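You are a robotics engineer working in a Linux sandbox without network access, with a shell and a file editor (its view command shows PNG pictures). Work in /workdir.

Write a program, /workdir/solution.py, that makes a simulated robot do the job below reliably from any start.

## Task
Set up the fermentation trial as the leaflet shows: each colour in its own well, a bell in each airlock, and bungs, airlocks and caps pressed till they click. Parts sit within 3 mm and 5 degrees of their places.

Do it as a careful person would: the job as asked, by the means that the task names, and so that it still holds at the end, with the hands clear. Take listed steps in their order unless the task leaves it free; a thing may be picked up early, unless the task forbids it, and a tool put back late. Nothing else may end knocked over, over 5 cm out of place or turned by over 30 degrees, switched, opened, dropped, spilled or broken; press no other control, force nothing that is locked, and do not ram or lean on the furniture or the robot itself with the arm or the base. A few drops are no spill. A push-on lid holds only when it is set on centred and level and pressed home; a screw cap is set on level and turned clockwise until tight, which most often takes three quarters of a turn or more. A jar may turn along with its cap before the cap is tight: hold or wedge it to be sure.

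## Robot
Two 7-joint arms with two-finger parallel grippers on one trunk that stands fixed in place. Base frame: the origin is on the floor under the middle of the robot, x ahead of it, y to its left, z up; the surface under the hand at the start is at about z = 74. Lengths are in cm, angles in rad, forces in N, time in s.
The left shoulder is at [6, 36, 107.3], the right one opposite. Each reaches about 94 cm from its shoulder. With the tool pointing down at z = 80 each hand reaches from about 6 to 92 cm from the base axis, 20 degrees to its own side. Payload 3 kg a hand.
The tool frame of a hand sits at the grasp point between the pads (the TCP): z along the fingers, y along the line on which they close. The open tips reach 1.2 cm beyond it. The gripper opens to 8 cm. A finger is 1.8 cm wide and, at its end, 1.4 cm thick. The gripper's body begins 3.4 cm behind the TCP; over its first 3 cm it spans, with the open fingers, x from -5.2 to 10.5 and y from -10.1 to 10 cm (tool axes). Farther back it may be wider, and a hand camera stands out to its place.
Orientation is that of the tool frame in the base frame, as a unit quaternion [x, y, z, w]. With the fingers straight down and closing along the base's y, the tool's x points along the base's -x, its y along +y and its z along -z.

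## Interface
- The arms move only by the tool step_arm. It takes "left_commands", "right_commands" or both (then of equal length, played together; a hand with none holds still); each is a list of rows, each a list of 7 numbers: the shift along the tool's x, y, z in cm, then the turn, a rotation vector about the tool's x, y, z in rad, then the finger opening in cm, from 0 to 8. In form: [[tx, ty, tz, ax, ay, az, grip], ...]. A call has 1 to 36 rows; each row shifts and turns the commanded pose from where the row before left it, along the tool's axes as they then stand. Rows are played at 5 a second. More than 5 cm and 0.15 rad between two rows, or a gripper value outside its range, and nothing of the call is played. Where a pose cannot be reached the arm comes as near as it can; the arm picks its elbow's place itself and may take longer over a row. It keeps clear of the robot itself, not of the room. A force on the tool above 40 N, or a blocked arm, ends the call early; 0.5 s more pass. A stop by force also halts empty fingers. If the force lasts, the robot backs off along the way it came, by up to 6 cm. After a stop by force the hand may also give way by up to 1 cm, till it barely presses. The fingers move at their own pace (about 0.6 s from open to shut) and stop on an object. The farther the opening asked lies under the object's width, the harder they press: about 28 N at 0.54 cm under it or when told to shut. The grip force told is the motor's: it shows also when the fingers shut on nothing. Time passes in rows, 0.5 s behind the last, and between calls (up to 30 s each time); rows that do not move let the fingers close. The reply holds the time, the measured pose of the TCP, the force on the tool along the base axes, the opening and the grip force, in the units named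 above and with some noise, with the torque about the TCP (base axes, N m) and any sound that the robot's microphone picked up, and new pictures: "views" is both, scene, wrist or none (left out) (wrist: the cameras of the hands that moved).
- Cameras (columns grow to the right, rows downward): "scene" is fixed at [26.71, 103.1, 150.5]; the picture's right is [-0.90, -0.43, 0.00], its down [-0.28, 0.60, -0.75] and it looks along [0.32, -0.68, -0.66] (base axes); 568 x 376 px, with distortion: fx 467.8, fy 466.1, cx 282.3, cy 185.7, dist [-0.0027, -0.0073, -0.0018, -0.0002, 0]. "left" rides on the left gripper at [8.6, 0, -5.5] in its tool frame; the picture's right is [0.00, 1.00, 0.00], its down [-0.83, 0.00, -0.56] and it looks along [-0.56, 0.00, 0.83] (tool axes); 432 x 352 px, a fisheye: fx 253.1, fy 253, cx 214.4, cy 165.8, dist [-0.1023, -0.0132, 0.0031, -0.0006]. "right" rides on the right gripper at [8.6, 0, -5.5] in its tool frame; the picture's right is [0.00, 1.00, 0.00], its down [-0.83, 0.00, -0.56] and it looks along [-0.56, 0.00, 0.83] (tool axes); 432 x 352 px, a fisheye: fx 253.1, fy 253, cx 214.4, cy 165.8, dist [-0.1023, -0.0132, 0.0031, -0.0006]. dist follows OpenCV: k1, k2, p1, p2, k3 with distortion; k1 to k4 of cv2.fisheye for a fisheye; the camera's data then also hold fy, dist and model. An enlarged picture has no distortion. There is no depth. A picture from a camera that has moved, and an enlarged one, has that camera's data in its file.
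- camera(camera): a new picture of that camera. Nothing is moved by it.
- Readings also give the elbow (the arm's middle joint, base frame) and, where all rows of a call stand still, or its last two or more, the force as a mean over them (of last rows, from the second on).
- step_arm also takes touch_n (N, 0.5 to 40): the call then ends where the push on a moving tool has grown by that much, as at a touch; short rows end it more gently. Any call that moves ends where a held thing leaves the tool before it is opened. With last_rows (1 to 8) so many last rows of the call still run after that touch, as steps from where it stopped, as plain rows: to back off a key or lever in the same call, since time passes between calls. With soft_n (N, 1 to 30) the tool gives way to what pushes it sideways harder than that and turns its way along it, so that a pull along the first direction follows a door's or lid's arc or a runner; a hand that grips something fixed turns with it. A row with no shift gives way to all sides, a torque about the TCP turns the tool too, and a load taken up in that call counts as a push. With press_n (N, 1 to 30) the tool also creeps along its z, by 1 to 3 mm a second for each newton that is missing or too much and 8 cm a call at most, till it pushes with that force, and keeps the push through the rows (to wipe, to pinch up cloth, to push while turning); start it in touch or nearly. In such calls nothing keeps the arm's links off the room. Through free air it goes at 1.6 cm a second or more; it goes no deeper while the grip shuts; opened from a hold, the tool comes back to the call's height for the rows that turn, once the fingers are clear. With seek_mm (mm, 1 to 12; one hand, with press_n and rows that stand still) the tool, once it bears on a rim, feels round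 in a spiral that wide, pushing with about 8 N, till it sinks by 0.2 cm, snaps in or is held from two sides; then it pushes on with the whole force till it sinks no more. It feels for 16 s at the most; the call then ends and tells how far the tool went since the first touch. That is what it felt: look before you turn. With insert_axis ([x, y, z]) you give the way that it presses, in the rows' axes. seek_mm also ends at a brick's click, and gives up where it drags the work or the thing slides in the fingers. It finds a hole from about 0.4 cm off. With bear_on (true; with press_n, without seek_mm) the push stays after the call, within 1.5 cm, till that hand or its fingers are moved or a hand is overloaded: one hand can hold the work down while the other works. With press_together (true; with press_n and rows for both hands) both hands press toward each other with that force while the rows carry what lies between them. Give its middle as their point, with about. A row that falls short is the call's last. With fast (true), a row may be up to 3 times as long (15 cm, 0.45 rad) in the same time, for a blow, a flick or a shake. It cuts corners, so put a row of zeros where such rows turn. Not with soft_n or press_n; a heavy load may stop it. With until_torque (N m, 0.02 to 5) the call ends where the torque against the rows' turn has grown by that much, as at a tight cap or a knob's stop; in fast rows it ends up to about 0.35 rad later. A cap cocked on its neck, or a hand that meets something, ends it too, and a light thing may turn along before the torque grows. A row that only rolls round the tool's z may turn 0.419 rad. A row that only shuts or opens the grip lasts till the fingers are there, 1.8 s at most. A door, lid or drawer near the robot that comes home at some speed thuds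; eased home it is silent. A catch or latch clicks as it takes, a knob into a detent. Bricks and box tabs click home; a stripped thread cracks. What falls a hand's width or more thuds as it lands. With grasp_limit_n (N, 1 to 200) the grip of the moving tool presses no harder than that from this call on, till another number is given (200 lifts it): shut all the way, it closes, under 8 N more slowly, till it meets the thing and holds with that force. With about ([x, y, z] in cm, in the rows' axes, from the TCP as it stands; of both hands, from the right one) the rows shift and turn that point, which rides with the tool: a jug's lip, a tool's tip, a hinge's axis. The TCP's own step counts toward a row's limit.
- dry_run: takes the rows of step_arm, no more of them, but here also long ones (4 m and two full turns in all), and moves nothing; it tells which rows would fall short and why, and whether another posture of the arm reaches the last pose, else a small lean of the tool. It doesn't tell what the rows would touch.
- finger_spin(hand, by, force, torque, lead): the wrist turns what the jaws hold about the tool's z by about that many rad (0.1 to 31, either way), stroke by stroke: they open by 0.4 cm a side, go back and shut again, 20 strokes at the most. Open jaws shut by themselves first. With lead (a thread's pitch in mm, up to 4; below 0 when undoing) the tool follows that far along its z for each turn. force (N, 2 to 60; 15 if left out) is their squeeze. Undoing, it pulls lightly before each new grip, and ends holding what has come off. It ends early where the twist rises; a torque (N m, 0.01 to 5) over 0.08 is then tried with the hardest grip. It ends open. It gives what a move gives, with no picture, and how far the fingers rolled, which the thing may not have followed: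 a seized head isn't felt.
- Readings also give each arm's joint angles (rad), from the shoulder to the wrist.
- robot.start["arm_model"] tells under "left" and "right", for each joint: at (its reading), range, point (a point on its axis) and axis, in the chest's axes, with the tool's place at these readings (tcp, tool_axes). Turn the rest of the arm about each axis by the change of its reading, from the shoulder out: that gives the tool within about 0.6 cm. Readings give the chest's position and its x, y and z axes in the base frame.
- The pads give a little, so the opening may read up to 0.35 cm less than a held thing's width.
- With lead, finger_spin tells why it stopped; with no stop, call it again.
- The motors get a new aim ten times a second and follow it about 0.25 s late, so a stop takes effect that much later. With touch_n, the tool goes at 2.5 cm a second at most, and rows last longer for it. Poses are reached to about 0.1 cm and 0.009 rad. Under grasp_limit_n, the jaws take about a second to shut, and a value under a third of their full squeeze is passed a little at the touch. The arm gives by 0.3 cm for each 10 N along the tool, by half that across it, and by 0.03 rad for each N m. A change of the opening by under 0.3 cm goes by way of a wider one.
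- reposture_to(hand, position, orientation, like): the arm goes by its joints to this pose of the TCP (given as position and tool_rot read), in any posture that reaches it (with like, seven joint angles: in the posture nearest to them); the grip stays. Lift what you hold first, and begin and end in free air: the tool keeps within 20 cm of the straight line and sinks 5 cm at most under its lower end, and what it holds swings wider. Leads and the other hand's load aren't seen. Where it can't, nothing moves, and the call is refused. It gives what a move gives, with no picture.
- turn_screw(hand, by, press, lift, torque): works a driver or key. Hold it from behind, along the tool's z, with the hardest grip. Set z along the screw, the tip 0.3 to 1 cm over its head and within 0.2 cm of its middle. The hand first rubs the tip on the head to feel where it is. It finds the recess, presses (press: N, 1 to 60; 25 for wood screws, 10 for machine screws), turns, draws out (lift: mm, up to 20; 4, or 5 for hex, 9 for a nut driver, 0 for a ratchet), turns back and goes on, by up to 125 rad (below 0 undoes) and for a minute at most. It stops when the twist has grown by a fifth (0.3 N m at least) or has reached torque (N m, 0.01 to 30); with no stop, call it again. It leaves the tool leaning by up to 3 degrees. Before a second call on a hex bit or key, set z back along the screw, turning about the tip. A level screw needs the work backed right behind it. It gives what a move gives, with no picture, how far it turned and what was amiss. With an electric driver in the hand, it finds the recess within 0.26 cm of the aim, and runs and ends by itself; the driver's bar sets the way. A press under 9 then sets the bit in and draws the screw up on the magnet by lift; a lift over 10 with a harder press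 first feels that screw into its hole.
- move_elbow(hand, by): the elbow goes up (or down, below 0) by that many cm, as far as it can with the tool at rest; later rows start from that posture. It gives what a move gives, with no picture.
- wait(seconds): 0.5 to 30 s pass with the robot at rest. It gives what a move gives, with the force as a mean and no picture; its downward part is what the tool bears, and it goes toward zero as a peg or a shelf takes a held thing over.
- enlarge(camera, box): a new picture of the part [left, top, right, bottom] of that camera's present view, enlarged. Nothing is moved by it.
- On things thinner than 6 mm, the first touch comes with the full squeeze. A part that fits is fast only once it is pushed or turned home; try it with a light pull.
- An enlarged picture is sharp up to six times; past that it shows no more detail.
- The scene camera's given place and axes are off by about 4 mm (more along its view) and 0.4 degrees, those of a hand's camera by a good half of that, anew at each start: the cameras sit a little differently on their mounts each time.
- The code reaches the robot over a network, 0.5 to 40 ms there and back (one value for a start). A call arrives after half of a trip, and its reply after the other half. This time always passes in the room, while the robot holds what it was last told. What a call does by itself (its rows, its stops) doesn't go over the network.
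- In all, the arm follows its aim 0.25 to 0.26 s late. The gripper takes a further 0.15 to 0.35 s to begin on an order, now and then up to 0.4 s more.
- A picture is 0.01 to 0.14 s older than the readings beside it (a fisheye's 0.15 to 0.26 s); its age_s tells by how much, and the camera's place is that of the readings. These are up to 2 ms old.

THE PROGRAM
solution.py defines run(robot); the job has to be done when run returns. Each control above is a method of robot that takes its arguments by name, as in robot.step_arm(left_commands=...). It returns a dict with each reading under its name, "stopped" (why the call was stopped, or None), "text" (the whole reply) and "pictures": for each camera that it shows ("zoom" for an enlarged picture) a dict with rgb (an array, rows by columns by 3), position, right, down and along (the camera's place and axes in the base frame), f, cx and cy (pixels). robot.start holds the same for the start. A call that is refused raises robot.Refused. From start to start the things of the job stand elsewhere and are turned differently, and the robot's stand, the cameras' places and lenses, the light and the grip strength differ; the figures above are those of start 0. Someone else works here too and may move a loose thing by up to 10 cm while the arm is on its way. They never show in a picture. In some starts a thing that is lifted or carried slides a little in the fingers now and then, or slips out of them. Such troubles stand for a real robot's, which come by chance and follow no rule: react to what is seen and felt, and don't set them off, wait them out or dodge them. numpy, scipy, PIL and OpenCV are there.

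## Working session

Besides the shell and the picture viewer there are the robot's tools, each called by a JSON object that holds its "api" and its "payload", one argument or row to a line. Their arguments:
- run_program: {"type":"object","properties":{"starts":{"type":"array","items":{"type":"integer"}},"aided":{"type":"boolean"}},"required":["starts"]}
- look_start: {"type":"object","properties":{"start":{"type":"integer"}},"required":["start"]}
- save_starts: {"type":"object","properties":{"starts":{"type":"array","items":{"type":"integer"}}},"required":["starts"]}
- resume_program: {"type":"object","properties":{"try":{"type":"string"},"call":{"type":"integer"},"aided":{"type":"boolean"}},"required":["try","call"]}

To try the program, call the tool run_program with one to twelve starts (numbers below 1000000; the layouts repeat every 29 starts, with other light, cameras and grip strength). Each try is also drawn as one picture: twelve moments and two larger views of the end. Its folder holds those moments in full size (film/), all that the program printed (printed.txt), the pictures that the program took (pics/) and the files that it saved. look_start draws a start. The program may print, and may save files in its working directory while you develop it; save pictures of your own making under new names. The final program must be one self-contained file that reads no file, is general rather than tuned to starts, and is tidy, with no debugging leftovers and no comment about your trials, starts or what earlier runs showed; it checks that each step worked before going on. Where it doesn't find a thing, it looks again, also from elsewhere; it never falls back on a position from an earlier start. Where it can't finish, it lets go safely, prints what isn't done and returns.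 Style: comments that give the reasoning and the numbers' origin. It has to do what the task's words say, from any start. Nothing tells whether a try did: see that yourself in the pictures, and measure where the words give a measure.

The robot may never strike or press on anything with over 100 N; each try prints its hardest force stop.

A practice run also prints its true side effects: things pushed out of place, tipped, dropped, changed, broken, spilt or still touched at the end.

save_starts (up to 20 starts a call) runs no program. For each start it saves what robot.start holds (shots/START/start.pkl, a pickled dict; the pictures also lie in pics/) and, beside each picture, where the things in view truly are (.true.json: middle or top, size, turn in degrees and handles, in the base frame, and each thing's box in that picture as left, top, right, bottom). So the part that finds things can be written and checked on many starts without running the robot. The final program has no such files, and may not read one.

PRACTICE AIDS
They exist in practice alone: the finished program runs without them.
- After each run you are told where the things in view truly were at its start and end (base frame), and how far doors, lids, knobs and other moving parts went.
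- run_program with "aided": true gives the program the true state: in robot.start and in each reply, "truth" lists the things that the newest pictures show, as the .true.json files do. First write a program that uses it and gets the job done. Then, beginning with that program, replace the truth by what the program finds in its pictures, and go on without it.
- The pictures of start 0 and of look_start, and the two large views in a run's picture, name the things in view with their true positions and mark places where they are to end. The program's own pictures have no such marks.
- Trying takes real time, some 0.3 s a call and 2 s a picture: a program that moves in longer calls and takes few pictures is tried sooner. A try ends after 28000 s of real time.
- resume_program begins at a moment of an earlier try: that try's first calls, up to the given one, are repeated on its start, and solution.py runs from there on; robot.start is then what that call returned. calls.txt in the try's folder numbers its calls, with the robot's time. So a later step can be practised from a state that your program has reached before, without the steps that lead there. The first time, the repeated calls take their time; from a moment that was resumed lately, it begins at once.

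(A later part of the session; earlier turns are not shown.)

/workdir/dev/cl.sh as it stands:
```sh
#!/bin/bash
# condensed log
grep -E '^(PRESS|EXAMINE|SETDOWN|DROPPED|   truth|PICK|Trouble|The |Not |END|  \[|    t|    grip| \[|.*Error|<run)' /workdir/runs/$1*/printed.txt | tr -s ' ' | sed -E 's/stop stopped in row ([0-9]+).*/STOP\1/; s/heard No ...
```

```bash
cd /workdir/dev; cat src/60_job*
```

```text
# ---------------------------------------------------------------- the job

ATTEMPTS = 10           # troubles that are put up with in each step of the leaflet
ACTIONS = 60            # in each step; ten times what three parts need if all goes well
SURVEY_Z = 108.0        # clears the leaflet, which is the tallest thing


class Job:
    def __init__(self, robot):
        self.sounds = Counter()     # all that the microphone has picked up
        self.arms = [Arm(robot, name, self.sounds) for name in ("left", "right")]
        self.scene = Scene(self.arms)
        self.uncalibrated = list(self.arms)
        self.surveys = 0
        self.oddities = []          # places where a picture showed something that is no part
        self.given_up_at = None     # the number of snaps when a loose joint last refused to click

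    # ------------------------------------------------------------ looking

    def park(self, arm):
        """Out of the other arm's way, and of its camera's."""
        home = shift(40, 54 * arm.side, 112) @ FINGERS_DOWN
        if norm(arm.tool[:3, 3] - home[:3, 3]) > 2:
            arm.travel(home, self.scene.obstacles())

    def engage(self, arm):
        for other in self.arms:
            if other is not arm:
                self.park(other)

    def tour(self, arm, tools, take):
        """A picture from each of the poses that the arm can get to."""
        self.engage(arm)
        views = []
        for tool in tools:
            if arm.route(tool, self.scene.obstacles()):
                with contextlib.suppress(Trouble):      # the other poses make up for one that is missed
                    arm.travel(tool, self.scene.obstacles(), grip=None if arm.held else 8.0)
                    arm.settle()
                    views.append(take())
        return views

    def survey_views(self):
        """Pictures of the whole table; every other survey looks from other places and sides."""
        again = self.surveys % 2
        self.surveys += 1
        views = []
        for arm, lanes in zip(self.arms, ((52, 18), (-38, -8))):
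            stations = [(36, 0, 0), (56, 0, 0), (74, 0, -15)]      # x, heading and tilt
            if again:
                stations = [(46, 0, 0), (64, -120 * arm.side, 20), (76, -120 * arm.side, 20)]
            tools = [shift(x, lane + 6 * again * arm.side, SURVEY_Z) @ turn("z", heading) @ leaning(0, tilt)
                     for lane, order in zip(lanes, (stations, stations[::-1])) for x, heading, tilt in order]
            views += self.tour(arm, tools, arm.look)
        return views

    def circle_round(self, arm, thing, points, margin, count):
        """Up to count enlarged pictures of the points on a thing, from sides as unlike as can be."""
        aims = [leaning(0, tilt) @ shift(*(-CAMERA_PLACE - far * CAMERA_SIGHT))
                for tilt, far in ((-20, 34), (0, 26), (25, 24), (50, 26))]
        tools = np.array([shift(*points.mean(0)) @ turn("z", spin) @ aim for spin in range(0, 360, 15) for aim in aims])
        posture, things = postures(arm.side, tools), self.scene.obstacles()
        room = np.minimum(arm_clearance(tools, posture, things), clearance(carry(tools, arm.outline()), things) + 0.7)
        usable = (posture.strain < 1.5) & (room > 2.5)
        if not usable.any():
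            return []
        tools, rolls = tools[usable], posture.roll[usable]
        chosen = [np.abs(facing(thing, carry(tools, CAMERA_PLACE[None])[:, 0])).argmax()]      # one that shows an end
        while len(chosen) < min(count, len(tools)):
            chosen.append(np.min([norm(rotation_vector(np.linalg.inv(tools[i]) @ tools)) for i in chosen], 0).argmax())
        return self.tour(arm, tools[sorted(chosen, key=lambda i: rolls[i])], lambda: arm.zoom(points, margin))

    def calibrate(self, arm):
        """Find the camera's error on its mount from views of the block's rings from all sides."""
        block = self.scene.block
        views = self.circle_round(arm, block, carry(block.pose, edges_of(block, None)[:, :3]), 1.0, 6)
        fit = Fit(block, views, [0.5, 0.5, 0.1, 0.002, 0.002, 0.03], camera=arm.camera)
        if len(views) < 4 or fit.support < 0.8:
            arm.camera.correction = np.eye(4)
            raise Changed(f"the {arm.name} camera could not be calibrated on the block")
        block.pose = fit.pose

    def survey(self):
        scene = self.scene
        views = self.survey_views()
        if self.uncalibrated:
            for arm in self.arms:
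                arm.camera.balance([view for view in views if view.camera is arm.camera])
            scene.table = Table(views)
            scene.locate_big_things(views)
            while self.uncalibrated:
                self.calibrate(self.uncalibrated[-1])
                self.uncalibrated.pop()
        scene.locate(views)
        for part in scene.loose:        # parts that stand freely score 0.65 or more
            if not part.examined and (part.score < 0.6 or not part.upright()):
                self.examine(part)

    def examine(self, part):
        """Look at a part from all round, since after a fall it may lie in any way."""
        part.examined = True
        arm = min(self.arms, key=lambda arm: norm(shoulder(arm.side) - part.middle()) + 20 * bool(arm.held))
        views = self.circle_round(arm, part, surface(part.solids(), 5.0), 2.5, 3)
        fit = views and fit_fallen(part, views, self.scene.things(part))
        if fit and fit.support > 0.55:
            part.pose = fit.thing.turned(turn("x", 180 * upside_down(fit.thing, views)))

    def check_surroundings(self, arm):
        """Raise Changed if the hand camera shows something where the table should be bare."""
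        view = arm.look()
        for centre, _, counts in patches(view, view.labels(self.scene.things(), self.scene.table)):
            place = view.ground(centre, TABLE_Z)
            shadow = counts[DARK] > 0.7 * counts.sum()
            new = all(norm(place - old) > 4 for old in self.oddities)
            if new and not shadow and norm(place - arm.tool[:3, 3]) < 35:
                self.oddities.append(place)
                raise Changed(f"something unknown lies near {place[:2].round()}")

    def measure(self, arm, thing, spread, others, frame=None, near=None):
        """Fit a thing in an enlarged picture of it, or of its edges within near = (point, distance)."""
        points = visible_edges(thing, arm.view_from(arm.tool), others)[:, :3]
        if near:
            points = points[norm(points - near[0]) < near[1]]
        if len(points) < 8:
            points = thing.middle()[None]
        return Fit(thing, [arm.zoom(points, 0.4 + 1.5 * max(spread[:3]))], spread, others, frame)

    def measure_held(self, arm):
        """Parts can slide between the pads, and swing about the line on which they close.

        Returns whether the part is held so differently that the plan has to be made anew.
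        """
        snug, slack = [0.15, 0.1, 0.15, 0.005, 0.02, 0.005], [0.5, 0.1, 0.5, 0.005, 0.09, 0.005]
        fit = self.measure(arm, arm.load(), snug, [], arm.tool)
        slid = Fit(arm.load(), fit.views, slack, frame=arm.tool)
        if slid.support > fit.support + 0.08:
            fit = slid
        if fit.support < 0.65:
            views = [arm.look()]
            swung = [Fit(arm.held.at(arm.tool @ turn("y", angle) @ arm.held.pose), views, slack, frame=arm.tool)
                     for angle in range(-90, 91, 10)]
            rough = max(swung, key=lambda fit: fit.support * min(fit.samples, 60))
            fit = max(fit, self.measure(arm, rough.thing, snug, [], arm.tool), key=lambda fit: fit.support)
        if fit.support < 0.45:
            raise Trouble(f"the {arm.held} cannot be made out in the fingers")
        change = np.linalg.inv(arm.load().pose) @ fit.pose
        arm.held.pose = np.linalg.inv(arm.tool) @ fit.pose
        if arm.held.kind == "plate" and arm.grasp.final:
            # The block is too far off to share the camera's error at the fingers, and these centre the plate.
            arm.held.pose[1, 3] = 0
        return norm(change[:3, 3]) > 0.8 or norm(rotation_vector(change)) > 0.1

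    # ------------------------------------------------------------ picking up and putting down

    def hover(self, arm, tool, grip=None):
        """Go to above a tool pose, still over all loose parts, and see that the way down is free."""
        self.engage(arm)
        lowest = carry(tool, np.vstack([arm.outline(), BODY_POINTS]))[:, 2].min()
        arm.travel(shift(z=max(HOVER, self.scene.ceiling() + 1 - lowest)) @ tool, self.scene.obstacles(), grip)
        arm.settle()
        self.check_surroundings(arm)

    @staticmethod
    def grip(arm, part, grasp, tool):
        """Go down from over the tool pose and shut the fingers on the part."""
        arm.move(shift(z=HOVER - 1) @ tool, pace=2)
        # The last stretch is slow, as the fingertips may end just over the table.
        if arm.play([shift(z=0.6) @ tool], touch_n=4.5) or arm.play([tool], pace=0.15, touch_n=3):
            if arm.tool[2, 3] > tool[2, 3] + 0.25:
                raise Changed(f"the hand touched something on its way down to the {part}")
            arm.rise(0.1)
        arm.shut_on(part, grasp)

    def pick(self, part, move):
        arm, grasp, others = move.arm, move.grasp, self.scene.things(part)
        self.hover(arm, move.tool, grasp.opening)
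        twist = 0.03 if part.kind == "plate" else 0.15 * part.lying()
        fit = self.measure(arm, part, [0.5, 0.5, 0.03, 0.003, 0.003, twist], others)
        if not part.examined and fit.support > 0.3 and (fit.support < 0.65 or upside_down(fit.thing, fit.views)):
            self.examine(part)
            return
        if fit.support < 0.55:
            self.scene.loose.remove(part)
            raise Changed(f"the {part} is not where it was seen")
        tool = fit.pose @ np.linalg.inv(part.pose) @ move.tool
        part.pose = fit.pose
        if np.isinf(rate_tools(arm, part, grasp, (shift(z=0.15) @ tool)[None], others)[0][0]):
            raise Trouble(f"seen from close by, the {part} needs another grasp")
        self.scene.loose.remove(part)
        self.grip(arm, part, grasp, tool)
        # The fingers centre and square the part; along them it stays as it was.
        miss = np.linalg.inv(arm.tool) @ tool
        miss = motion(miss[:3, 3] * [1, 0, 1], rotation_vector(miss) * [0, 1, 0])
        arm.held, arm.grasp = part.at(miss @ np.linalg.inv(tool) @ part.pose), grasp
        if arm.rise(HOVER) or not arm.holding():
            raise Changed(f"the {part} did not come up with the hand")

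    @staticmethod
    def held_grasp(arm):
        return arm.grasp._replace(pose=np.linalg.inv(arm.held.pose))

    @staticmethod
    def let_go(arm):
        arm.set_grip(arm.grasp.opening - 0.3)
        arm.held = None
        arm.rise(HOVER)

    def set_down(self, arm):
        """Put the held part on open table, from where it can be taken to its seat."""
        scene, part, grasp = self.scene, arm.load(), self.held_grasp(arm)
        plan = scene.relay(part, [Move(0, arm, grasp, None, arm.roll)], scene.slot_of(part))
        if not plan:
            raise Trouble(f"there is no place to put the {part} down")
        move = best_move(arm, plan[1].at(BY_TOUCH @ plan[1].pose), grasp, scene.things())
        rest = part.at(np.linalg.inv(BY_TOUCH) @ move.tool @ arm.held.pose)
        self.hover(arm, move.tool)
        if self.measure_held(arm):
            return
        tool = rest.pose @ np.linalg.inv(arm.held.pose)
        arm.move(shift(z=HOVER - 1) @ tool, shift(z=1.0) @ tool, pace=2)
        arm.play([shift(z=-0.5) @ tool], pace=0.15, touch_n=2)
        if arm.tool[2, 3] > tool[2, 3] + 0.5:
            raise Changed(f"the {part} met something over the table")
        self.let_go(arm)
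        scene.loose.append(rest)

    def hand_over(self, giver):
        """Pass a part that is held by its foot to the other hand, whose fingers close crosswise."""
        taker, things = next(arm for arm in self.arms if arm is not giver), self.scene.obstacles()
        # Here both hands can point inwards with little strain, well above the assembly.
        meeting = giver.held.at(shift(63, 0, 114) @ turn("x", 90 * giver.side))
        move = best_move(giver, meeting, self.held_grasp(giver), things)
        if not move:
            raise Trouble(f"the {giver.held} cannot be passed to the other hand")
        self.engage(giver)
        giver.travel(move.tool, things)
        giver.settle()
        self.measure_held(giver)
        part = giver.load()
        grasp = min(grasps_of(part.at(np.eye(4))), key=lambda grasp: grasp.cost)
        tools = part.pose @ spins_of(part) @ grasp.pose
        tools = tools[np.abs(tools[:, :3, 1] @ giver.tool[:3, 1]) < 0.06]       # within half a spin's step
        tool = tools[postures(taker.side, tools).strain.argmin()]
        taker.travel(tool @ shift(z=-10), things, grasp.opening)
        try:
            taker.move(tool, pace=0.4, touch_n=3)
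            taker.shut_on(part, grasp)
            taker.held, taker.grasp = part.at(np.linalg.inv(taker.tool) @ part.pose), grasp
            giver.set_grip(giver.grasp.opening)
            giver.held = None
        finally:
            empty = giver if taker.held else taker
            empty.play([empty.command @ shift(z=-10)], pace=1.5)

    # ------------------------------------------------------------ seating

    def sighting(self, arm, tool, base, near):
        """A pose close to tool from which the held part does not hide its seat."""
        aside = unit(tool[:3, 1] * [1, 1, 0])
        ahead = np.cross(UP, aside)
        steps = np.array([a * ahead + b * aside for a in (0, -3, 3, -6, 6)
                          for b in (0, -4, 4, -7, 7, -11, 11, -15, 15)])
        tools = np.array([shift(*step) @ tool for step in steps])
        posture, things = postures(arm.side, tools), self.scene.things()
        room = np.minimum(arm_clearance(tools, posture, things), clearance(carry(tools, arm.outline()), things))
        merit = np.full(len(tools), -np.inf)
        for i in np.flatnonzero(np.isfinite(posture.strain) & (room > 1.0)):
            hiding = self.scene.hiding(base) + [arm.held.at(tools[i] @ arm.held.pose)]
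            points = visible_edges(base, arm.view_from(tools[i]), hiding)[:, :3]
            merit[i] = (norm(points - near[0]) < near[1]).sum() * (1 - 0.04 * norm(steps[i]))
        return tools[merit.argmax()]

    def seat(self, arm, slot, move):
        """Measure the held part and its seat with the same camera, so that its errors cancel, and join them."""
        scene = self.scene
        joint, base, goal = JOINTS[slot[0]], scene.base_of(slot), scene.goal(slot)
        near = (goal.pose[:3, 3] + joint.entry * UP, 30.0 if goal.kind == "plate" else 5.0)
        spin = np.linalg.inv(goal.pose) @ move.tool @ arm.held.pose
        spin[:3, 3] = 0
        # The block's pins stand higher than the wells' rims.
        height = max(joint.entry + 4, scene.ceiling() + 1 - goal.pose[2, 3])
        over = shift(z=height) @ goal.pose @ spin @ np.linalg.inv(arm.held.pose)
        self.engage(arm)
        arm.travel(self.sighting(arm, over, base, near), scene.obstacles())
        arm.settle()
        if self.measure_held(arm):
            return
        fit = self.measure(arm, base, [0.15, 0.15, 0.02, 0.002, 0.002, 0.003 * (base is scene.block)],
                           scene.hiding(base) + [arm.load()], near=near)
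        if fit.samples >= 20:       # else too little of it shows to improve on what is known
            if fit.support < 0.4:
                raise Changed(f"the {base} is not where it was")
            base.pose = fit.pose
        release, snaps = scene.release_pose(slot, self.held_grasp(arm)), self.sounds["snap"]
        self.lower(arm, slot, release.pose @ spin @ np.linalg.inv(arm.held.pose))
        self.let_go(arm)
        self.confirm(arm, slot, snaps)

    def lower(self, arm, slot, tool):
        """Lower the held part by touch until it is home, which it is with the hand at tool.

        An airlock that clicks in the fingers is a long lever on the bung, which the hand's
        slightest sway then pops.  So it is left just short of home, to be pressed from above.
        """
        kind, joint, snaps = slot[0], JOINTS[slot[0]], self.sounds["snap"]
        entry = 1.6 if kind == "bell" else joint.entry
        arm.move(shift(z=max(arm.tool[2, 3] - tool[2, 3] - 1, entry + 2)) @ tool, shift(z=entry + 0.6) @ tool, pace=1.5)
        end = {"airlock": 0.4, "bell": 0.0}.get(kind, -0.3 - 0.1 * joint.touch)
        arm.play([shift(z=end) @ tool], pace=0.2, touch_n=joint.touch)

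        def gap():
            return arm.tool[2, 3] - tool[2, 3]

        def caught():
            """A clicking part meets resistance on its way; the others slide right in."""
            return self.sounds["snap"] == snaps and gap() > (entry - 0.25 if joint.pushes else 0.3)

        if caught() and arm.holding():       # feel for the opening
            arm.play([arm.command] * 3, press_n=8, seek_mm=4, insert_axis=[*map(float, -arm.tool[2, :3])])
            if joint.base == "block":       # the search can end with the part still wedged a little high
                arm.push([joint.touch])
        if caught() or not arm.holding():
            raise Trouble(f"{self.scene.name(slot)} did not go in")
        if kind == "airlock" and gap() > end + 0.2:     # its stem has rubbed in the bung
            arm.play([shift(z=end - gap()) @ arm.command], pace=0.1, touch_n=joint.pushes[0])
        if self.sounds["snap"] == snaps and (kind != "airlock" or gap() > end + 0.3):
            arm.push(joint.pushes[:2])      # the harder pushes are left until the part is free to settle

    def inspect(self, arm, slot):
        """How far the part in this slot stands above its seat; None if none is seen there."""
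        goal = self.scene.goal(slot)
        top = goal.middle() + goal.height() / 2 * UP
        arm.settle()
        fit = self.measure(arm, goal, [0.1, 0.1, 0.3, 0.01, 0.01, 0], self.scene.hiding(goal),
                           near=(top, 30.0 if goal.kind == "plate" else 6.0))
        # A bell shows only dimly through the airlock's wall.
        return fit.state[2] if fit.support > (0.25 if goal.kind == "bell" else 0.5) else None

    def go_over(self, slot):
        """Bring an empty hand to above a slot's part; returns the move that sets the fingertips on it."""
        goal, things = self.scene.goal(slot), self.scene.things()
        move = cheapest_move([arm for arm in self.arms if not arm.held], goal, fingertip_presses(goal), things, things)
        if not move:
            raise Trouble(f"no hand can get over {self.scene.name(slot)}")
        self.engage(move.arm)
        move.arm.travel(shift(z=HOVER) @ move.tool, self.scene.obstacles() + [goal], grip=6.0)
        return move

    def press_from_above(self, slot):
        """Press on the uppermost part of a stack with the fingertips; returns the arm that did it."""
        move = self.go_over(slot)
        arm = move.arm
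        arm.set_grip(move.grasp.opening)
        arm.move(shift(z=2.5) @ move.tool, pace=1.5)
        snaps = self.sounds["snap"]
        arm.play([shift(z=-0.6) @ move.tool], pace=0.15, touch_n=2)
        if self.sounds["snap"] == snaps:
            arm.push(JOINTS[slot[0]].pushes or [JOINTS[slot[0]].touch])
        arm.rise(HOVER)
        arm.set_grip(6.0)
        return arm

    def confirm(self, arm, slot, snaps):
        """Count the slot as filled only if the part is seen in its seat; snaps were heard before it went in."""
        def silent():
            return JOINTS[slot[0]].pushes and self.sounds["snap"] == snaps

        height = self.inspect(arm, slot)
        if height is not None and slot[0] != "bell" and (height > 0.25 or silent()):
            height = self.inspect(self.press_from_above(slot), slot)
        if height is None or height > 0.3:
            raise Changed(f"{self.scene.name(slot)} is not seen in its seat")
        self.scene.seated[slot] = self.scene.goal(slot)
        if silent():
            self.refit(slot)

    def loose_joints(self):
        """A joint snaps as it takes and pops when it comes apart again."""
        joints = sum(bool(JOINTS[kind].pushes) for kind, _ in self.scene.seated)
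        return joints - self.sounds["snap"] + self.sounds["pop"]

    def needs_fastening(self):
        """A joint that refused to click is tried again after each part that does."""
        return self.loose_joints() > 0 and self.sounds["snap"] != self.given_up_at

    def refit(self, slot):
        """Grip a seated part, lift it a little and push it home; returns whether it clicked.

        A joint takes only when its own part is pressed, and after a pop only from some way out.
        If it is fast, the lift merely raises the bottle a little in its well.
        """
        part = self.scene.seated[slot]
        stack = [other for (kind, well), other in self.scene.seated.items() if well == slot[1] and kind != "plate"]
        buried = any(JOINTS[other.kind].base == part.kind for other in stack if other.kind != "bell")
        grasps = side_grasps(part) if buried else [grasp for grasp in grasps_of(part) if grasp.cost < 1]
        move = cheapest_move(self.arms, part, grasps, self.scene.things(), stack)
        if not move:
            return False
        arm, snaps = move.arm, self.sounds["snap"]
        self.hover(arm, shift(z=3) @ move.tool, move.grasp.opening)
        self.grip(arm, part, move.grasp, move.tool)
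        try:
            if self.sounds["snap"] == snaps:        # often the grip alone makes it click
                arm.play([shift(z=0.5) @ arm.command], pace=0.1)
                arm.push(JOINTS[slot[0]].pushes[:2])        # a harder push may pop the bung
        finally:
            arm.set_grip(move.grasp.opening)
        arm.rise(HOVER + 3)
        return self.sounds["snap"] > snaps

    def fasten(self):
        """Refit the joints in turn until one clicks.

        The bungs bear most leverage, so they are tried first and once more at the end, and
        of each kind the one in the well that was last worked on comes first.
        """
        last = next(reversed(self.scene.seated))[1]
        wells = sorted(range(len(WELLS)), key=lambda well: well != last)
        slots = [(kind, well) for kind in ("bung", "airlock", "cap", "bung") for well in wells]
        if not any(self.refit(slot) for slot in slots if slot in self.scene.seated):
            self.given_up_at = self.sounds["snap"]

    # ------------------------------------------------------------ deciding what to do

    def relocate(self, part):
        """Move a part to where it is easier to get at; returns whether there was a way to."""
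        picks = possible_picks(self.arms, part, self.scene.things(part))
        if picks and part.inverted():
            self.pick(part, picks[0])
            return True
        plan = picks and self.scene.relay(part, picks, self.scene.slot_of(part))
        if plan:
            self.pick(part, plan[0])
            while plan[0].arm.held:
                self.set_down(plan[0].arm)
        return bool(plan)

    def clear_way_to(self, part):
        """Move aside a neighbour that hems the part in."""
        neighbours = sorted(self.scene.loose, key=lambda other: norm(other.middle() - part.middle()))[1:6]
        for count in (1, 2, 3):
            for group in itertools.combinations(neighbours, count):
                if possible_picks(self.arms, part, self.scene.things(part, *group)):
                    return any(self.relocate(other) for other in group)
        return False

    def make_room(self):
        """Fetch now a part that the growing assembly would put out of reach; returns whether it did."""
        scene = self.scene
        for part in scene.loose:
            slot = scene.slot_of(part)
            later = scene.at_turn_of(slot, part)
            # A plate that needs two grasps is best fetched while the wells beside it are empty.
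            fine = scene.transfer(part, slot, later) if part.kind == "plate" else possible_picks(self.arms, part, later)
            if not fine and (self.relocate(part) or self.clear_way_to(part)):
                return True
        return False

    def deliver(self, arm, slots):
        """Seat the held part if this grasp allows that, else bring it to where it can be taken anew."""
        scene = self.scene
        for slot in slots:
            move = scene.suits(arm.held, slot) and scene.seat_move(arm, slot, self.held_grasp(arm), scene.things())
            if move:
                self.seat(arm, slot, move)
                return
        if arm.held.upright():      # in the tool frame, whose z runs along the fingers: it is held by its foot
            self.hand_over(arm)
        else:
            self.set_down(arm)

    def fetch(self, slots):
        """Pick up a part for one of these slots, or make that possible."""
        scene = self.scene
        wanted = [(slot, part) for slot in slots for part in scene.loose if scene.suits(part, slot)]
        plans = [(scene.transfer(part, slot, scene.things(part)), slot, part) for slot, part in wanted]
        plans = [(move.cost + 2 * slots.index(slot), part, move) for move, slot, part in plans if move]
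        if plans:       # a part that is awkward to get at waits until its neighbours are gone
            self.pick(*min(plans, key=lambda plan: plan[0])[1:])
        elif not wanted:        # a part that is nowhere on the table may have dropped into its seat
            self.confirm(self.go_over(slots[0]).arm, slots[0], self.sounds["snap"])
        elif not any(remedy(part) for remedy in (self.relocate, self.clear_way_to) for _, part in wanted):
            raise Changed(f"no grasp was found for the {wanted[0][1]}")

    def advance(self, slots):
        """One action towards filling one of these slots."""
        laden = [arm for arm in self.arms if arm.held]
        if laden:
            self.deliver(laden[0], slots)
        elif self.needs_fastening():
            self.fasten()
        elif self.scene.seated or not self.make_room():
            self.fetch(slots)

    def recover(self, trouble):
        """Get the hands clear; returns whether the table has to be looked over again."""
        print(f"Trying again: {trouble}.")
        changed = isinstance(trouble, Changed)
        for arm in self.arms:
            arm.withdraw()
            if arm.held and not arm.holding():
                print(f"The {arm.held} has slipped out of the fingers.")
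                arm.held, changed = None, True
        return changed

    def work(self):
        outdated = True
        for step in STEPS:
            troubles = actions = 0
            while (slots := [slot for slot in step if slot not in self.scene.seated]) or self.needs_fastening():
                if troubles == ATTEMPTS or actions == ACTIONS:
                    return
                actions += 1
                try:
                    if outdated:
                        self.survey()
                        outdated = False
                    self.advance(slots)
                except Trouble as trouble:
                    troubles += 1
                    outdated |= self.recover(trouble) or troubles % 2 == 0

    def finish(self):
        """Put down what is held, take the hands away and tell what is left undone."""
        for arm in self.arms:
            with contextlib.suppress(Trouble):
                while arm.held:
                    self.set_down(arm)
            if arm.held:        # with no way to a free place, it is lowered by touch where it is
                arm.play([shift(z=TABLE_Z - arm.tool[2, 3]) @ arm.command], pace=0.3, touch_n=2)
                self.let_go(arm)
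            with contextlib.suppress(Trouble):
                self.park(arm)
        undone = [self.scene.name(slot) for slot in SLOTS if slot not in self.scene.seated]
        if undone:
            print(f"Not in place: {', '.join(undone)}.")
        if self.loose_joints() > 0:
            print("Not every joint was heard to click.")
        elif not undone:
            print("The trial is set up.")


def run(robot):
    job = Job(robot)
    try:
        job.work()
    finally:
        job.finish()
```

```bash
cd /workdir/dev; ./cl.sh 042_start193 200 | awk '/ t9[3-9][0-9]| t1[0-9][0-9][0-9]/{f=1} f' | head -230
```

```text
 [129] t934 measure_held blue cap sup 1.00/40 d [-0.08 -0.02 -0.01] r [-0.002 -0.001 -0. ] at [73.78 -1.52 97.91]
 [130] t934 measure_held blue cap sup 1.00/40 d [-0.08 -0.02 -0.01] r [-0.002 -0.002 -0. ] at [73.78 -1.52 97.91]
 [131] t934 seat blue airlock sup 0.90/155 d [ 0.03 0.06 -0.02] r [ 0. -0. -0.] at [73.74 -1.72 89.49]
 t937 right {'touch_n': 6} left [-0.1 0.15 -1.7 ] F [-1.2, 0.5, 1.1] open 3.93  STOP7
 t954 right {'press_n': 8, 'seek_mm': 4} left [-0.07 0.02 0.02] F [0.3, 0.2, 7.3] open 3.93 heard pop 
Trouble t954 Trouble the cap of the blue well did not go in
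 [132] t959 measure_held blue cap sup 1.00/40 d [ 0.02 -0. 0.01] r [-0. -0.007 0. ] at [73.75 -1.77 97.94]
 [133] t959 measure_held blue cap sup 1.00/40 d [ 0.02 -0. 0.02] r [-0. -0.008 -0. ] at [73.75 -1.76 97.94]
 [134] t959 seat blue airlock sup 0.90/151 d [-0.02 -0.02 -0.02] r [ 0. -0. -0.] at [73.72 -1.74 89.47]
 t963 right {'touch_n': 6} left [-0.08 -0.03 -1.09] F [0.6, -0.2, 0.3] open 3.93  STOP11
 t965 right {'touch_n': 11} left [-0.02 0.09 -2.15] F [-0.4, 0.4, 0.3] open 3.93 heard snap STOP9
 [135] t970 inspect blue cap sup 1.00/63 d [ 0.04 -0.07 0.08] r [-0.01 -0.001 -0. ] at [73.76 -1.81 93.18]
PRESS t970 refit ('bung', 0) {'snap': 8, 'pop': 1}
 t988 left {'touch_n': 4.5} left [-0.08 -0.01 0.13] F [0.0, -0.4, 0.1] open 5.79  
 t989 left {'touch_n': 3} left [0.13 0.06 0.02] F [-0.2, -0.3, 0.0] open 5.79  
 t994 left {'touch_n': 7} left [ 0.02 0.09 -1.39] F [-0.5, 0.7, 1.2] open 3.16  STOP9
 t997 left {'touch_n': 11} left [-0.04 0.02 -2.3 ] F [-0.3, 0.4, 0.0] open 3.16  STOP8
PRESS t1000 refit ('bung', 1) {'snap': 8, 'pop': 1}
 t1022 right {'touch_n': 4.5} left [ 0.09 -0.11 -0.03] F [-0.1, 0.4, 0.4] open 5.84  
 t1023 right {'touch_n': 3} left [ 0.12 -0.11 0.07] F [-0.6, 0.1, 0.0] open 5.84  
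 t1030 right {'touch_n': 7} left [-0.03 0.08 -1.36] F [-0.4, 0.2, -0.1] open 3.2  STOP13
 t1032 right {'touch_n': 11} left [ 0.02 0. -2.29] F [-0.2, 0.4, 0.8] open 3.18  STOP8
PRESS t1035 refit ('bung', 2) {'snap': 8, 'pop': 1}
 t1043 right {'touch_n': 4.5} left [ 0.04 0.05 -0.04] F [-0.4, 0.0, 0.9] open 5.79  
 t1044 right {'touch_n': 3} left [-0. 0.03 -0.05] F [-0.5, 0.5, -0.3] open 5.79  
 t1050 right {'touch_n': 7} left [ 0. -0.02 -1.42] F [-0.3, 0.0, 0.1] open 3.2  STOP12
 t1052 right {'touch_n': 11} left [ 0. -0.02 -2.3 ] F [0.0, -0.5, 0.0] open 3.2  STOP7
PRESS t1055 refit ('airlock', 0) {'snap': 8, 'pop': 1}
 t1074 left {'touch_n': 4.5} left [ 0.05 -0. -0.23] F [0.7, -0.4, 0.5] open 5.78  
 t1075 left {'touch_n': 3} left [ 0.24 0.21 -0.11] F [0.5, 0.9, 0.0] open 5.78  
 t1081 left {'touch_n': 6} left [ 0.01 0.07 -1.34] F [-0.4, -0.1, 0.2] open 3.14  STOP9
 t1082 left {'touch_n': 9} left [ 0.03 0.01 -2.1 ] F [-1.2, 0.0, 0.1] open 3.14  STOP6
PRESS t1086 refit ('airlock', 1) {'snap': 8, 'pop': 1}
 t1103 right {'touch_n': 4.5} left [0.16 0.04 0.25] F [0.3, 0.6, 0.4] open 5.78  
 t1104 right {'touch_n': 3} left [0.12 0.11 0.16] F [-0.2, -0.3, -1.3] open 5.78  
 t1110 right {'touch_n': 6} left [-0.01 -0.03 -1.28] F [-0.6, 0.1, 0.3] open 3.17  STOP10
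 t1112 right {'touch_n': 9} left [-0.03 0.04 -2.1 ] F [0.1, 0.2, 0.6] open 3.17  STOP7
PRESS t1115 refit ('airlock', 2) {'snap': 8, 'pop': 1}
 t1133 left {'touch_n': 4.5} left [-0.18 0.1 -0.07] F [-0.8, 0.1, 0.4] open 5.02  
 t1134 left {'touch_n': 3} left [ 0.17 0.01 -0.07] F [0.9, -0.5, -0.2] open 5.02  
 t1140 left {'touch_n': 6} left [-0.01 0.05 -1.33] F [-0.2, 0.7, -0.3] open 3.17  STOP12
 t1142 left {'touch_n': 9} left [ 0. -0.01 -2.09] F [0.7, 0.4, 0.0] open 3.16 heard pop STOP7
PRESS t1145 refit ('cap', 0) {'snap': 8, 'pop': 2}
 t1161 right {'touch_n': 4.5} left [ 0.12 -0.11 -0.06] F [0.0, 0.5, 0.4] open 5.76  
 t1162 right {'touch_n': 3} left [ 0.01 -0.01 0.12] F [0.0, 0.9, 0.0] open 5.76  
 t1169 right {'touch_n': 11} left [-0.02 -0.01 -1.75] F [-0.2, -0.9, 0.4] open 3.95  STOP13
 t1172 right {'touch_n': 14} left [ 0.01 -0.12 -2.63] F [-0.2, 0.5, 0.7] open 3.95  STOP12
PRESS t1175 refit ('cap', 1) {'snap': 8, 'pop': 2}
 t1192 left {'touch_n': 4.5} left [-0.03 0.07 -0.04] F [0.5, 0.6, 0.6] open 5.74  
 t1194 left {'touch_n': 3} left [0.01 0.27 0.13] F [0.9, -0.1, 0.4] open 5.74  
 t1200 left {'touch_n': 11} left [-0.08 0.05 -1.75] F [0.4, 0.4, 0.0] open 3.98  STOP13
 t1202 left {'touch_n': 14} left [-0.03 0.07 -2.57] F [-1.1, 0.6, 0.4] open 3.98  STOP11
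PRESS t1206 refit ('bung', 0) {'snap': 8, 'pop': 2}
 t1217 left {'touch_n': 4.5} left [ 0.14 -0.12 0.1 ] F [1.2, 0.1, 1.0] open 5.86  
 t1219 left {'touch_n': 3} left [-0.1 -0.07 -0.05] F [-0.4, -0.4, 0.2] open 5.86  
 t1225 left {'touch_n': 7} left [ 0. 0.04 -1.41] F [-0.2, 0.8, 1.2] open 3.18  STOP11
 t1227 left {'touch_n': 11} left [ 0.05 0.03 -2.31] F [-0.5, 1.0, 1.4] open 3.18  STOP8
PRESS t1230 refit ('bung', 1) {'snap': 8, 'pop': 2}
 t1250 right {'touch_n': 4.5} left [-0.01 0.01 0.16] F [-0.7, -0.9, -0.2] open 5.73  
 t1251 right {'touch_n': 3} left [ 0.05 0.07 -0.06] F [0.6, 0.5, -0.2] open 5.73  
 t1257 right {'touch_n': 7} left [-0.02 0. -1.36] F [-0.3, -0.4, -0.7] open 3.24  STOP12
 t1259 right {'touch_n': 11} left [-0.01 -0.02 -2.31] F [0.0, -0.3, 0.5] open 3.24  STOP8
PRESS t1262 refit ('bung', 2) {'snap': 8, 'pop': 2}
 t1270 right {'touch_n': 4.5} left [0.17 0.12 0.09] F [-0.4, 0.4, 0.5] open 5.77  
 t1271 right {'touch_n': 3} left [ 0.01 -0.09 -0.08] F [-0.8, 0.4, 0.1] open 5.77  
 t1277 right {'touch_n': 7} left [-0.04 -0.07 -1.42] F [-0.5, 0.3, 0.3] open 3.21 heard snap STOP11
PRESS t1280 refit ('bung', 0) {'snap': 9, 'pop': 2}
 t1299 left {'touch_n': 4.5} left [-0.15 -0.26 0.04] F [-0.4, 0.0, 0.2] open 5.8  
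 t1301 left {'touch_n': 3} left [0.14 0.05 0.1 ] F [0.4, -0.2, 0.0] open 5.8  
 t1306 left {'touch_n': 7} left [ 0.06 0.01 -1.39] F [0.2, -0.1, 0.7] open 3.17 heard snap STOP10
PICK t1310 red cap at [ 76.2 -36.3 74.7] right cost 2.2 tilt 25 off [0. 0.] final True roll 1.2
 [149] t1322 pick red cap sup 0.97/63 d [ 0.07 0.12 -0.01] r [-0. 0. 0.] at [ 76.26 -36.22 74.69]
 t1326 right {'touch_n': 4.5} left [-0.13 -0.08 0.01] F [0.1, -0.1, 0.5] open 5.81  
 t1328 right {'touch_n': 3} left [ 0.04 0.27 -0.13] F [0.5, -0.3, 0.6] open 5.81  
 grip 4.0
 [150] t1344 measure_held red cap sup 1.00/55 d [-0.03 0.08 0.03] r [0.001 0.002 0. ] at [70.2 13.28 97.91]
 [151] t1344 measure_held red cap sup 1.00/55 d [-0.03 0.07 0.03] r [-0. 0.002 0. ] at [70.2 13.28 97.91]
 [152] t1344 seat red airlock sup 0.86/135 d [ 0.01 -0.02 -0. ] r [-0.001 0.001 0. ] at [72.42 15.29 89.54]
 t1348 right {'touch_n': 6} left [-0.09 -0.04 -1.02] F [-1.0, -0.8, 0.4] open 4.0  STOP10
 t1351 right {'touch_n': 11} left [-0.01 0.03 -2.2 ] F [-0.6, -0.2, 0.3] open 4.0 heard snap STOP12
 [153] t1355 inspect red cap sup 0.97/63 d [-0.06 -0.04 -0.01] r [ 0.006 0.002 -0. ] at [72.34 15.24 93.16]
The trial is set up.
END seated 16 cpu 195
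```

```bash
cd /workdir/dev; cat src/40_arm*
```

```text
# ---------------------------------------------------------------- reach and clearance

# Link lengths and joint ranges, from the robot's arm model.
UPPER_ARM, FOREARM, WRIST_OFFSET, WRIST_TO_TCP = 32.66, 39.27, 8.8, 20.7
FOREARM_KINK = np.radians(12.1)       # between the line elbow-wrist and the fifth joint's axis
ELBOW_KINK = np.radians(14.6)         # between the line shoulder-elbow and the third joint's axis
LONGEST = 71.6                        # shoulder to wrist; the arm is quite straight at 71.9
BEND_RANGE, ROLL_RANGE = (-0.576, 3.124), (-3.648, 2.077)      # joints 6 and 7
LINK_RADIUS = 6.0
FORK = 7.0                            # the forearm reaches the wrist this far to its inner side

Posture = namedtuple("Posture", "strain roll wrist elbow inward")


def shoulder(side):
    return np.array([6.0, 36.0 * side, 107.3])


def ramp(value, start, end):
    """0 up to start, growing to 1 at end and infinite beyond."""
    share = np.maximum((value - start) / (end - start), 0)
    return np.where(share > 1, np.inf, share ** 2)


def postures(side, tools):
    """The easiest posture of the left (side 1) or right (-1) arm for each tool pose.

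    Each angle of the last joint fixes the wrist's place, and with it the elbow's.  Strain
    grows near the arm's limits and with an elbow swung aside; it is infinite out of reach.
    """
    roll = np.linspace(ROLL_RANGE[0] + 0.1, ROLL_RANGE[1] - 0.1, 111)[:, None]
    x, y, z, tcp = (tools[:, None, :3, i] for i in range(4))
    offset = -np.cos(roll) * x - side * np.sin(roll) * y
    wrist = tcp - WRIST_TO_TCP * z - WRIST_OFFSET * offset
    line = wrist - shoulder(side)
    length, line = norm(line), unit(line)
    spread = np.arccos(np.clip((FOREARM ** 2 + length ** 2 - UPPER_ARM ** 2) / (2 * FOREARM * length), -1, 1))
    ratio = np.cos(spread + FOREARM_KINK) / np.hypot(dot(z, line), dot(offset, line))
    bend = np.arctan2(dot(offset, line), dot(z, line)) - np.arccos(np.clip(ratio, -1, 1))
    axis = np.cos(bend)[..., None] * z + np.sin(bend)[..., None] * offset
    raised = unit(line * dot(axis, line)[..., None] - axis)
    swing = np.arccos(np.clip(dot(raised, unit(UP - line * line[..., 2:])), -1, 1))
    strain = (np.where(ratio > 1, np.inf, 0) + 3 * ramp(swing, 0, 1.1) + 2 * ramp(length, 67, LONGEST)
              + ramp(-length, -36, -26) + 2 * ramp(-bend, -0.5, -BEND_RANGE[0] - 0.15)
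              + ramp(np.abs(roll[:, 0] - np.mean(ROLL_RANGE)), 2.3, 2.8))
    elbow = wrist + FOREARM * (np.sin(spread)[..., None] * raised - np.cos(spread)[..., None] * line)
    best = np.arange(len(tools)), strain.argmin(1)
    return Posture(strain[best], roll[best[1], 0], wrist[best], elbow[best], side * np.cross(z, offset)[best])


def surface(solids, spacing):
    """Points spread over the faces of solids."""
    clouds = []
    for solid in solids:
        axes = [np.linspace(-1, 1, int(np.ceil(2 * half / spacing)) + 1) for half in solid.half]
        grid = np.stack(np.meshgrid(*axes), -1).reshape(-1, 3)
        points = grid[np.abs(grid).max(1) == 1] * solid.half
        if solid.rounding:
            points[:, :2] = unit(points[:, :2]) * np.minimum(norm(points[:, :2]), solid.rounding)[:, None]
        clouds.append(carry(solid.pose, points))
    return np.vstack(clouds)


BODY_POINTS = surface(HAND_BODY, 1.4)
AMPLE = 4.0     # room beyond this is of no interest
LEEWAY = 1.8    # room for a moving hand, which lags behind its aim


def clearance(points, things):
    """Least distance to the things, up to AMPLE, for each of a stack of point clouds."""
    centres = points.mean(1)
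    radii = norm(points - centres[:, None]).max(1)
    room = np.full(len(points), AMPLE)
    for solid in (solid for thing in things for solid in thing.solids()):
        near = distance(solid, centres) < radii + room
        if near.any():
            room[near] = np.minimum(room[near], distance(solid, points[near]).min(1))
    return room


def arm_clearance(tools, posture, things):
    """Room around the hand's body, the wrist and the forearm."""
    body = carry(tools, BODY_POINTS)
    flange = carry(tools, np.array([[0, 0, -17.0], [0, 0, -WRIST_TO_TCP - 2]]))
    forearm = np.linspace(posture.wrist, posture.elbow, 10, axis=1)
    links = np.concatenate([flange, forearm, forearm[:, :6] + FORK * posture.inward[:, None]], 1)
    room = np.minimum(body[..., 2].min(1), links[..., 2].min(1) - LINK_RADIUS) - TABLE_Z
    for solid in (solid for thing in things for solid in thing.solids()):
        room = np.minimum(room, distance(solid, links).min(1) - LINK_RADIUS)
    return np.minimum(room, clearance(body, things))


def swing_and_twist(tool):
    """A tool's orientation as a lean of its axis (rotation vector) after a turn about the vertical."""
    axis = np.cross(-UP, tool[:3, 2])
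    swing = unit(axis) * np.arctan2(norm(axis), -tool[2, 2])
    rest = motion((0, 0, 0), -swing) @ tool @ FINGERS_DOWN
    return swing, np.degrees(np.arctan2(rest[1, 0], rest[0, 0]))


def crossings(side, start, end):
    """Paths from over start to over end, the low and direct ones first."""
    (swing_a, twist_a), (swing_b, twist_b) = swing_and_twist(start), swing_and_twist(end)
    short = (twist_b - twist_a + 180) % 360 - 180
    a, b = start[:3, 3], end[:3, 3]
    inward = unit(np.array([35, 25 * side, 0]) - (a + b) / 2 * [1, 1, 0])
    for bulge, rise in sorted(itertools.product((0, 10, 22), (0, 3, 6, 9, 13, 17, 22, 28)), key=sum):
        over_a, over_b = (np.r_[point[:2], max(point[2], min(a[2], b[2]) + rise)] for point in (a, b))
        for twist in (short, short - 360 * np.sign(short)):
            count = int(max(norm(over_b - over_a) / 3, abs(twist) / 8, norm(swing_b - swing_a) / 0.13, bulge)) + 2
            path = []
            for share in np.linspace(0, 1, count):
                place = over_a + share * (over_b - over_a) + inward * bulge * np.sin(np.pi * share)
                path.append(motion(place, swing_a + share * (swing_b - swing_a))
                            @ turn("z", twist_a + share * twist) @ FINGERS_DOWN)
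            yield np.array(path)


# ---------------------------------------------------------------- moving an arm

class Trouble(Exception):
    """A step went wrong; the job gets the hands clear and makes another attempt."""


class Changed(Trouble):
    """The table is no longer as it was last seen, so the job looks it over first."""


class Arm:
    def __init__(self, robot, name, sounds):
        self.robot, self.name, self.sounds = robot, name, sounds
        self.side = 1 if name == "left" else -1
        self.hub = shift(48, 25 * self.side, 108) @ FINGERS_DOWN       # open space before the shoulder
        self.camera = Camera()
        self.grip = 8.0
        self.held = None        # the held thing, its pose in the tool frame
        self.grasp = None       # how it was taken
        self._read(robot.start)
        self.first_view = self._view(robot.start["pictures"][name])
        # Rows add to the commanded pose, which the hand misses by some 0.05 cm and 0.004 rad,
        # anew in each call.  So that pose is estimated over several calls; doubt is the
        # variance of its place and turn in units of one such miss.
        self.command, self.doubt = self.tool, np.ones(2)

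    def _read(self, reply):
        self.reply = reply
        self.tool = motion(reply[f"{self.name}_position"],
                           Rotation.from_quat(reply[f"{self.name}_tool_rot"]).as_rotvec())
        self.opening = reply[f"{self.name}_opening"]
        self.joints = reply[f"{self.name}_joint angles"]
        self.roll = self.joints[6]

    def _call(self, control, **arguments):
        try:
            reply = getattr(self.robot, control)(**arguments)
        except self.robot.Refused as refusal:
            raise Trouble(f"{control} was refused: {refusal}") from refusal
        self.sounds.update(re.findall(r"\w+", reply.get("heard") or ""))
        return reply

    def _view(self, picture):
        load = placed(self.tool, self.held.solids()) if self.held else []
        return View(picture, self.camera, self.tool, self.opening, load)

    def play(self, poses, pace=4.8, **options):
        """Go through the poses at pace cm a row; returns why the arm stopped early, or None."""
        rows, last = [], self.command
        for pose in poses:
            spin = rotation_vector(np.linalg.inv(last) @ pose)
            way = pose[:3, 3] - last[:3, 3]
            count = max(1, int(np.ceil(max(norm(way) / pace, norm(spin) / 0.145))))
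            for _ in range(count):
                row = np.r_[way @ last[:3, :3], spin] / count
                last = last @ motion(row[:3], row[3:])
                rows.append((row, last))
        for first in range(0, len(rows), 36):
            batch = rows[first:first + 36]
            commands = {f"{self.name}_commands": [[*map(float, row), float(self.grip)] for row, _ in batch]}
            self._read(self._call("step_arm", views="none", **commands, **options))
            self._track(batch[-1][1], bool(self.reply["stopped"]) or "press_n" in options)
            if self.reply["stopped"]:
                return self.reply["stopped"]
        return None

    def _track(self, aimed, interrupted):
        travel = norm(aimed[:3, 3] - self.command[:3, 3])
        self.doubt = self.doubt + [0.05 + self.doubt[1] * (travel / 12) ** 2, 0.05]
        miss = np.linalg.inv(aimed) @ self.tool
        if interrupted or norm(miss[:3, 3]) > 0.5 or norm(rotation_vector(miss)) > 0.03:
            # Under load the hand gives, so only the next reading in free air can be trusted.
            self.command, self.doubt = self.tool, np.full(2, 30.0)
            return
        gain = self.doubt / (self.doubt + 1)
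        self.command = aimed @ motion(gain[0] * miss[:3, 3], gain[1] * rotation_vector(miss))
        self.doubt = gain

    def move(self, *poses, **options):
        """A move that nothing should stop."""
        stopped = self.play(poses, **options)
        if stopped or norm(self.tool[:3, 3] - poses[-1][:3, 3]) > 1.0:
            raise Trouble(f"the {self.name} arm stopped short")

    def rise(self, height):
        return self.play([shift(z=height) @ self.command], pace=1.5)

    def withdraw(self):
        """Rise a little, and come in from the edge of the reach, where no route can begin."""
        if self.tool[2, 3] < self.hub[2, 3] - 7:
            self.rise(5)
        if np.isinf(postures(self.side, self.command[None]).strain[0]):
            self.play([shift(*6 * unit((self.hub - self.command)[:3, 3])) @ self.command], touch_n=4)

        self.grip = min(opening, 8.0)
        self.play([self.command])

    def shut_on(self, part, grasp):
        self.set_grip(0.0)
        shut = self.opening
        if not -0.5 < shut - grasp.width < 0.4:     # the pads give by up to 0.35 cm
            self.set_grip(grasp.opening)
            raise Changed(f"the fingers shut to {shut} cm on the {part}")

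    def holding(self):
        """Whether the part is still between the fingers."""
        return self.opening > self.grasp.width - 0.9

    def load(self):
        """The held part in the base frame."""
        return self.held.at(self.tool @ self.held.pose)

    def push(self, forces):
        """Push down with each force in turn until something clicks; returns whether it did.

        A push pins the bottle to its well, and the hand's slightest sway then levers at the
        bung.  So the forces grow in small steps, at a pace that overshoots them by only 3 N.
        """
        snaps = self.sounds["snap"]
        for force in forces:
            # The hand gives by up to 0.09 cm for each newton.
            self.play([shift(z=-1.2 - 0.1 * force) @ self.command], pace=0.1, touch_n=force)
            if self.sounds["snap"] > snaps or (self.held and not self.holding()):
                break
        return self.sounds["snap"] > snaps

    def outline(self):
        """Points on the fingers and on what they hold, in the tool frame."""
        return surface(finger_solids(max(self.grip, self.opening)) + (self.held.solids() if self.held else []), 1.2)

    def route(self, target, things):
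        """Poses from over the hand to over the target that keep clear of the things; or None."""
        outline, tight = self.outline(), []
        for path in crossings(self.side, self.command, target):
            points = carry(path, outline)
            if points[..., 2].min() < TABLE_Z + 2.5:
                continue
            posture = postures(self.side, path)
            # The last joint has less than a full turn, so only one way round may be open.
            if np.isinf(posture.strain).any() or np.abs(np.diff(np.r_[self.roll, posture.roll])).max() > 1.0:
                continue
            room = np.minimum(clearance(points, things), arm_clearance(path, posture, things))
            if room.min() > LEEWAY:
                return list(path)
            # A grasp may leave less room than that, but near its stops the arm keeps to its path.
            from_ends = norm(path[:, None, :3, 3] - path[[0, -1], :3, 3]).min(1)
            spare = (room - np.minimum(0.6 + 0.15 * from_ends, LEEWAY)).min()
            if spare > 0:
                tight.append((spare, list(path)))
        return max(tight, key=lambda way: way[0])[1] if tight else None

    def travel(self, target, things, grip=None):
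        """Go to the target, by way of the hub if there is no direct route."""
        path = self.route(target, things)
        if path is None and all(norm((pose - self.hub)[:3, 3]) > 1 for pose in (self.command, target)):
            self.travel(self.hub, things)
            path = self.route(target, things)
        if path is None:
            raise Trouble(f"the {self.name} arm has no clear way")
        self.move(path[0], *path)       # a pause at the corner, which the lagging arm would cut
        self.raise_elbow()
        if path[-1][2, 3] > target[2, 3] + 0.01:
            self.move(target)
        if grip is not None and abs(grip - self.grip) > 0.05:
            self.set_grip(grip)

    def raise_elbow(self):
        """Left alone, the elbow drifts aside from move to move until the shoulder winds up."""
        if abs(self.joints[2]) < 0.45:      # from here the tool strays under 2 cm on the way back
            return
        posture = postures(self.side, self.command[None])
        wrist, elbow = (point[0] - shoulder(self.side) for point in (posture.wrist, posture.elbow))
        ahead = unit(wrist * [1, 1, 0])
        # With the elbow on top the third joint is at 0 and the first points at the wrist.
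        like = [-self.side * np.arctan2(ahead[1], ahead[0]), np.arctan2(dot(elbow, ahead), elbow[2]) - ELBOW_KINK,
                0.0, *self.joints[3:6], posture.roll[0]]
        with contextlib.suppress(Trouble):      # if refused, the posture stays as it is
            self._read(self._call(
                "reposture_to", hand=self.name, position=self.command[:3, 3].tolist(), like=[*map(float, like)],
                orientation=Rotation.from_matrix(self.command[:3, :3]).as_quat().tolist()))
            self._track(self.command, False)

    def settle(self):
        """Pictures are up to 0.26 s old and the arm creeps for a second after a move."""
        self._read(self._call("wait", seconds=1.0))

    def look(self):
        return self._view(self._call("camera", camera=self.name)["pictures"][self.name])

    def view_from(self, tool):
        """What the camera would have in sight with the hand there."""
        view = copy.copy(self.first_view)
        view.mount = tool @ np.linalg.inv(view.tool) @ view.mount
        view.hand = placed(tool, finger_solids(self.opening) + HAND_BODY[:1])
        return view

    def zoom(self, points, margin):
        """An enlarged picture of the square around the points, with margin cm to spare."""
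        view = self.view_from(self.tool)
        pixels = view.project(points)
        low, high = pixels.min(0), pixels.max(0)
        size = (high - low).max() + 2 * margin * view.scale(points.mean(0))
        size = np.clip(size, 72, 330)      # 72 px is the sharp limit, six times
        corner = np.clip((low + high - size) / 2, 0, view.size - size)
        area = [int(n) for n in (*corner, *(corner + size))]
        return self._view(self._call("enlarge", camera=self.name, box=area)["pictures"]["zoom"])
```

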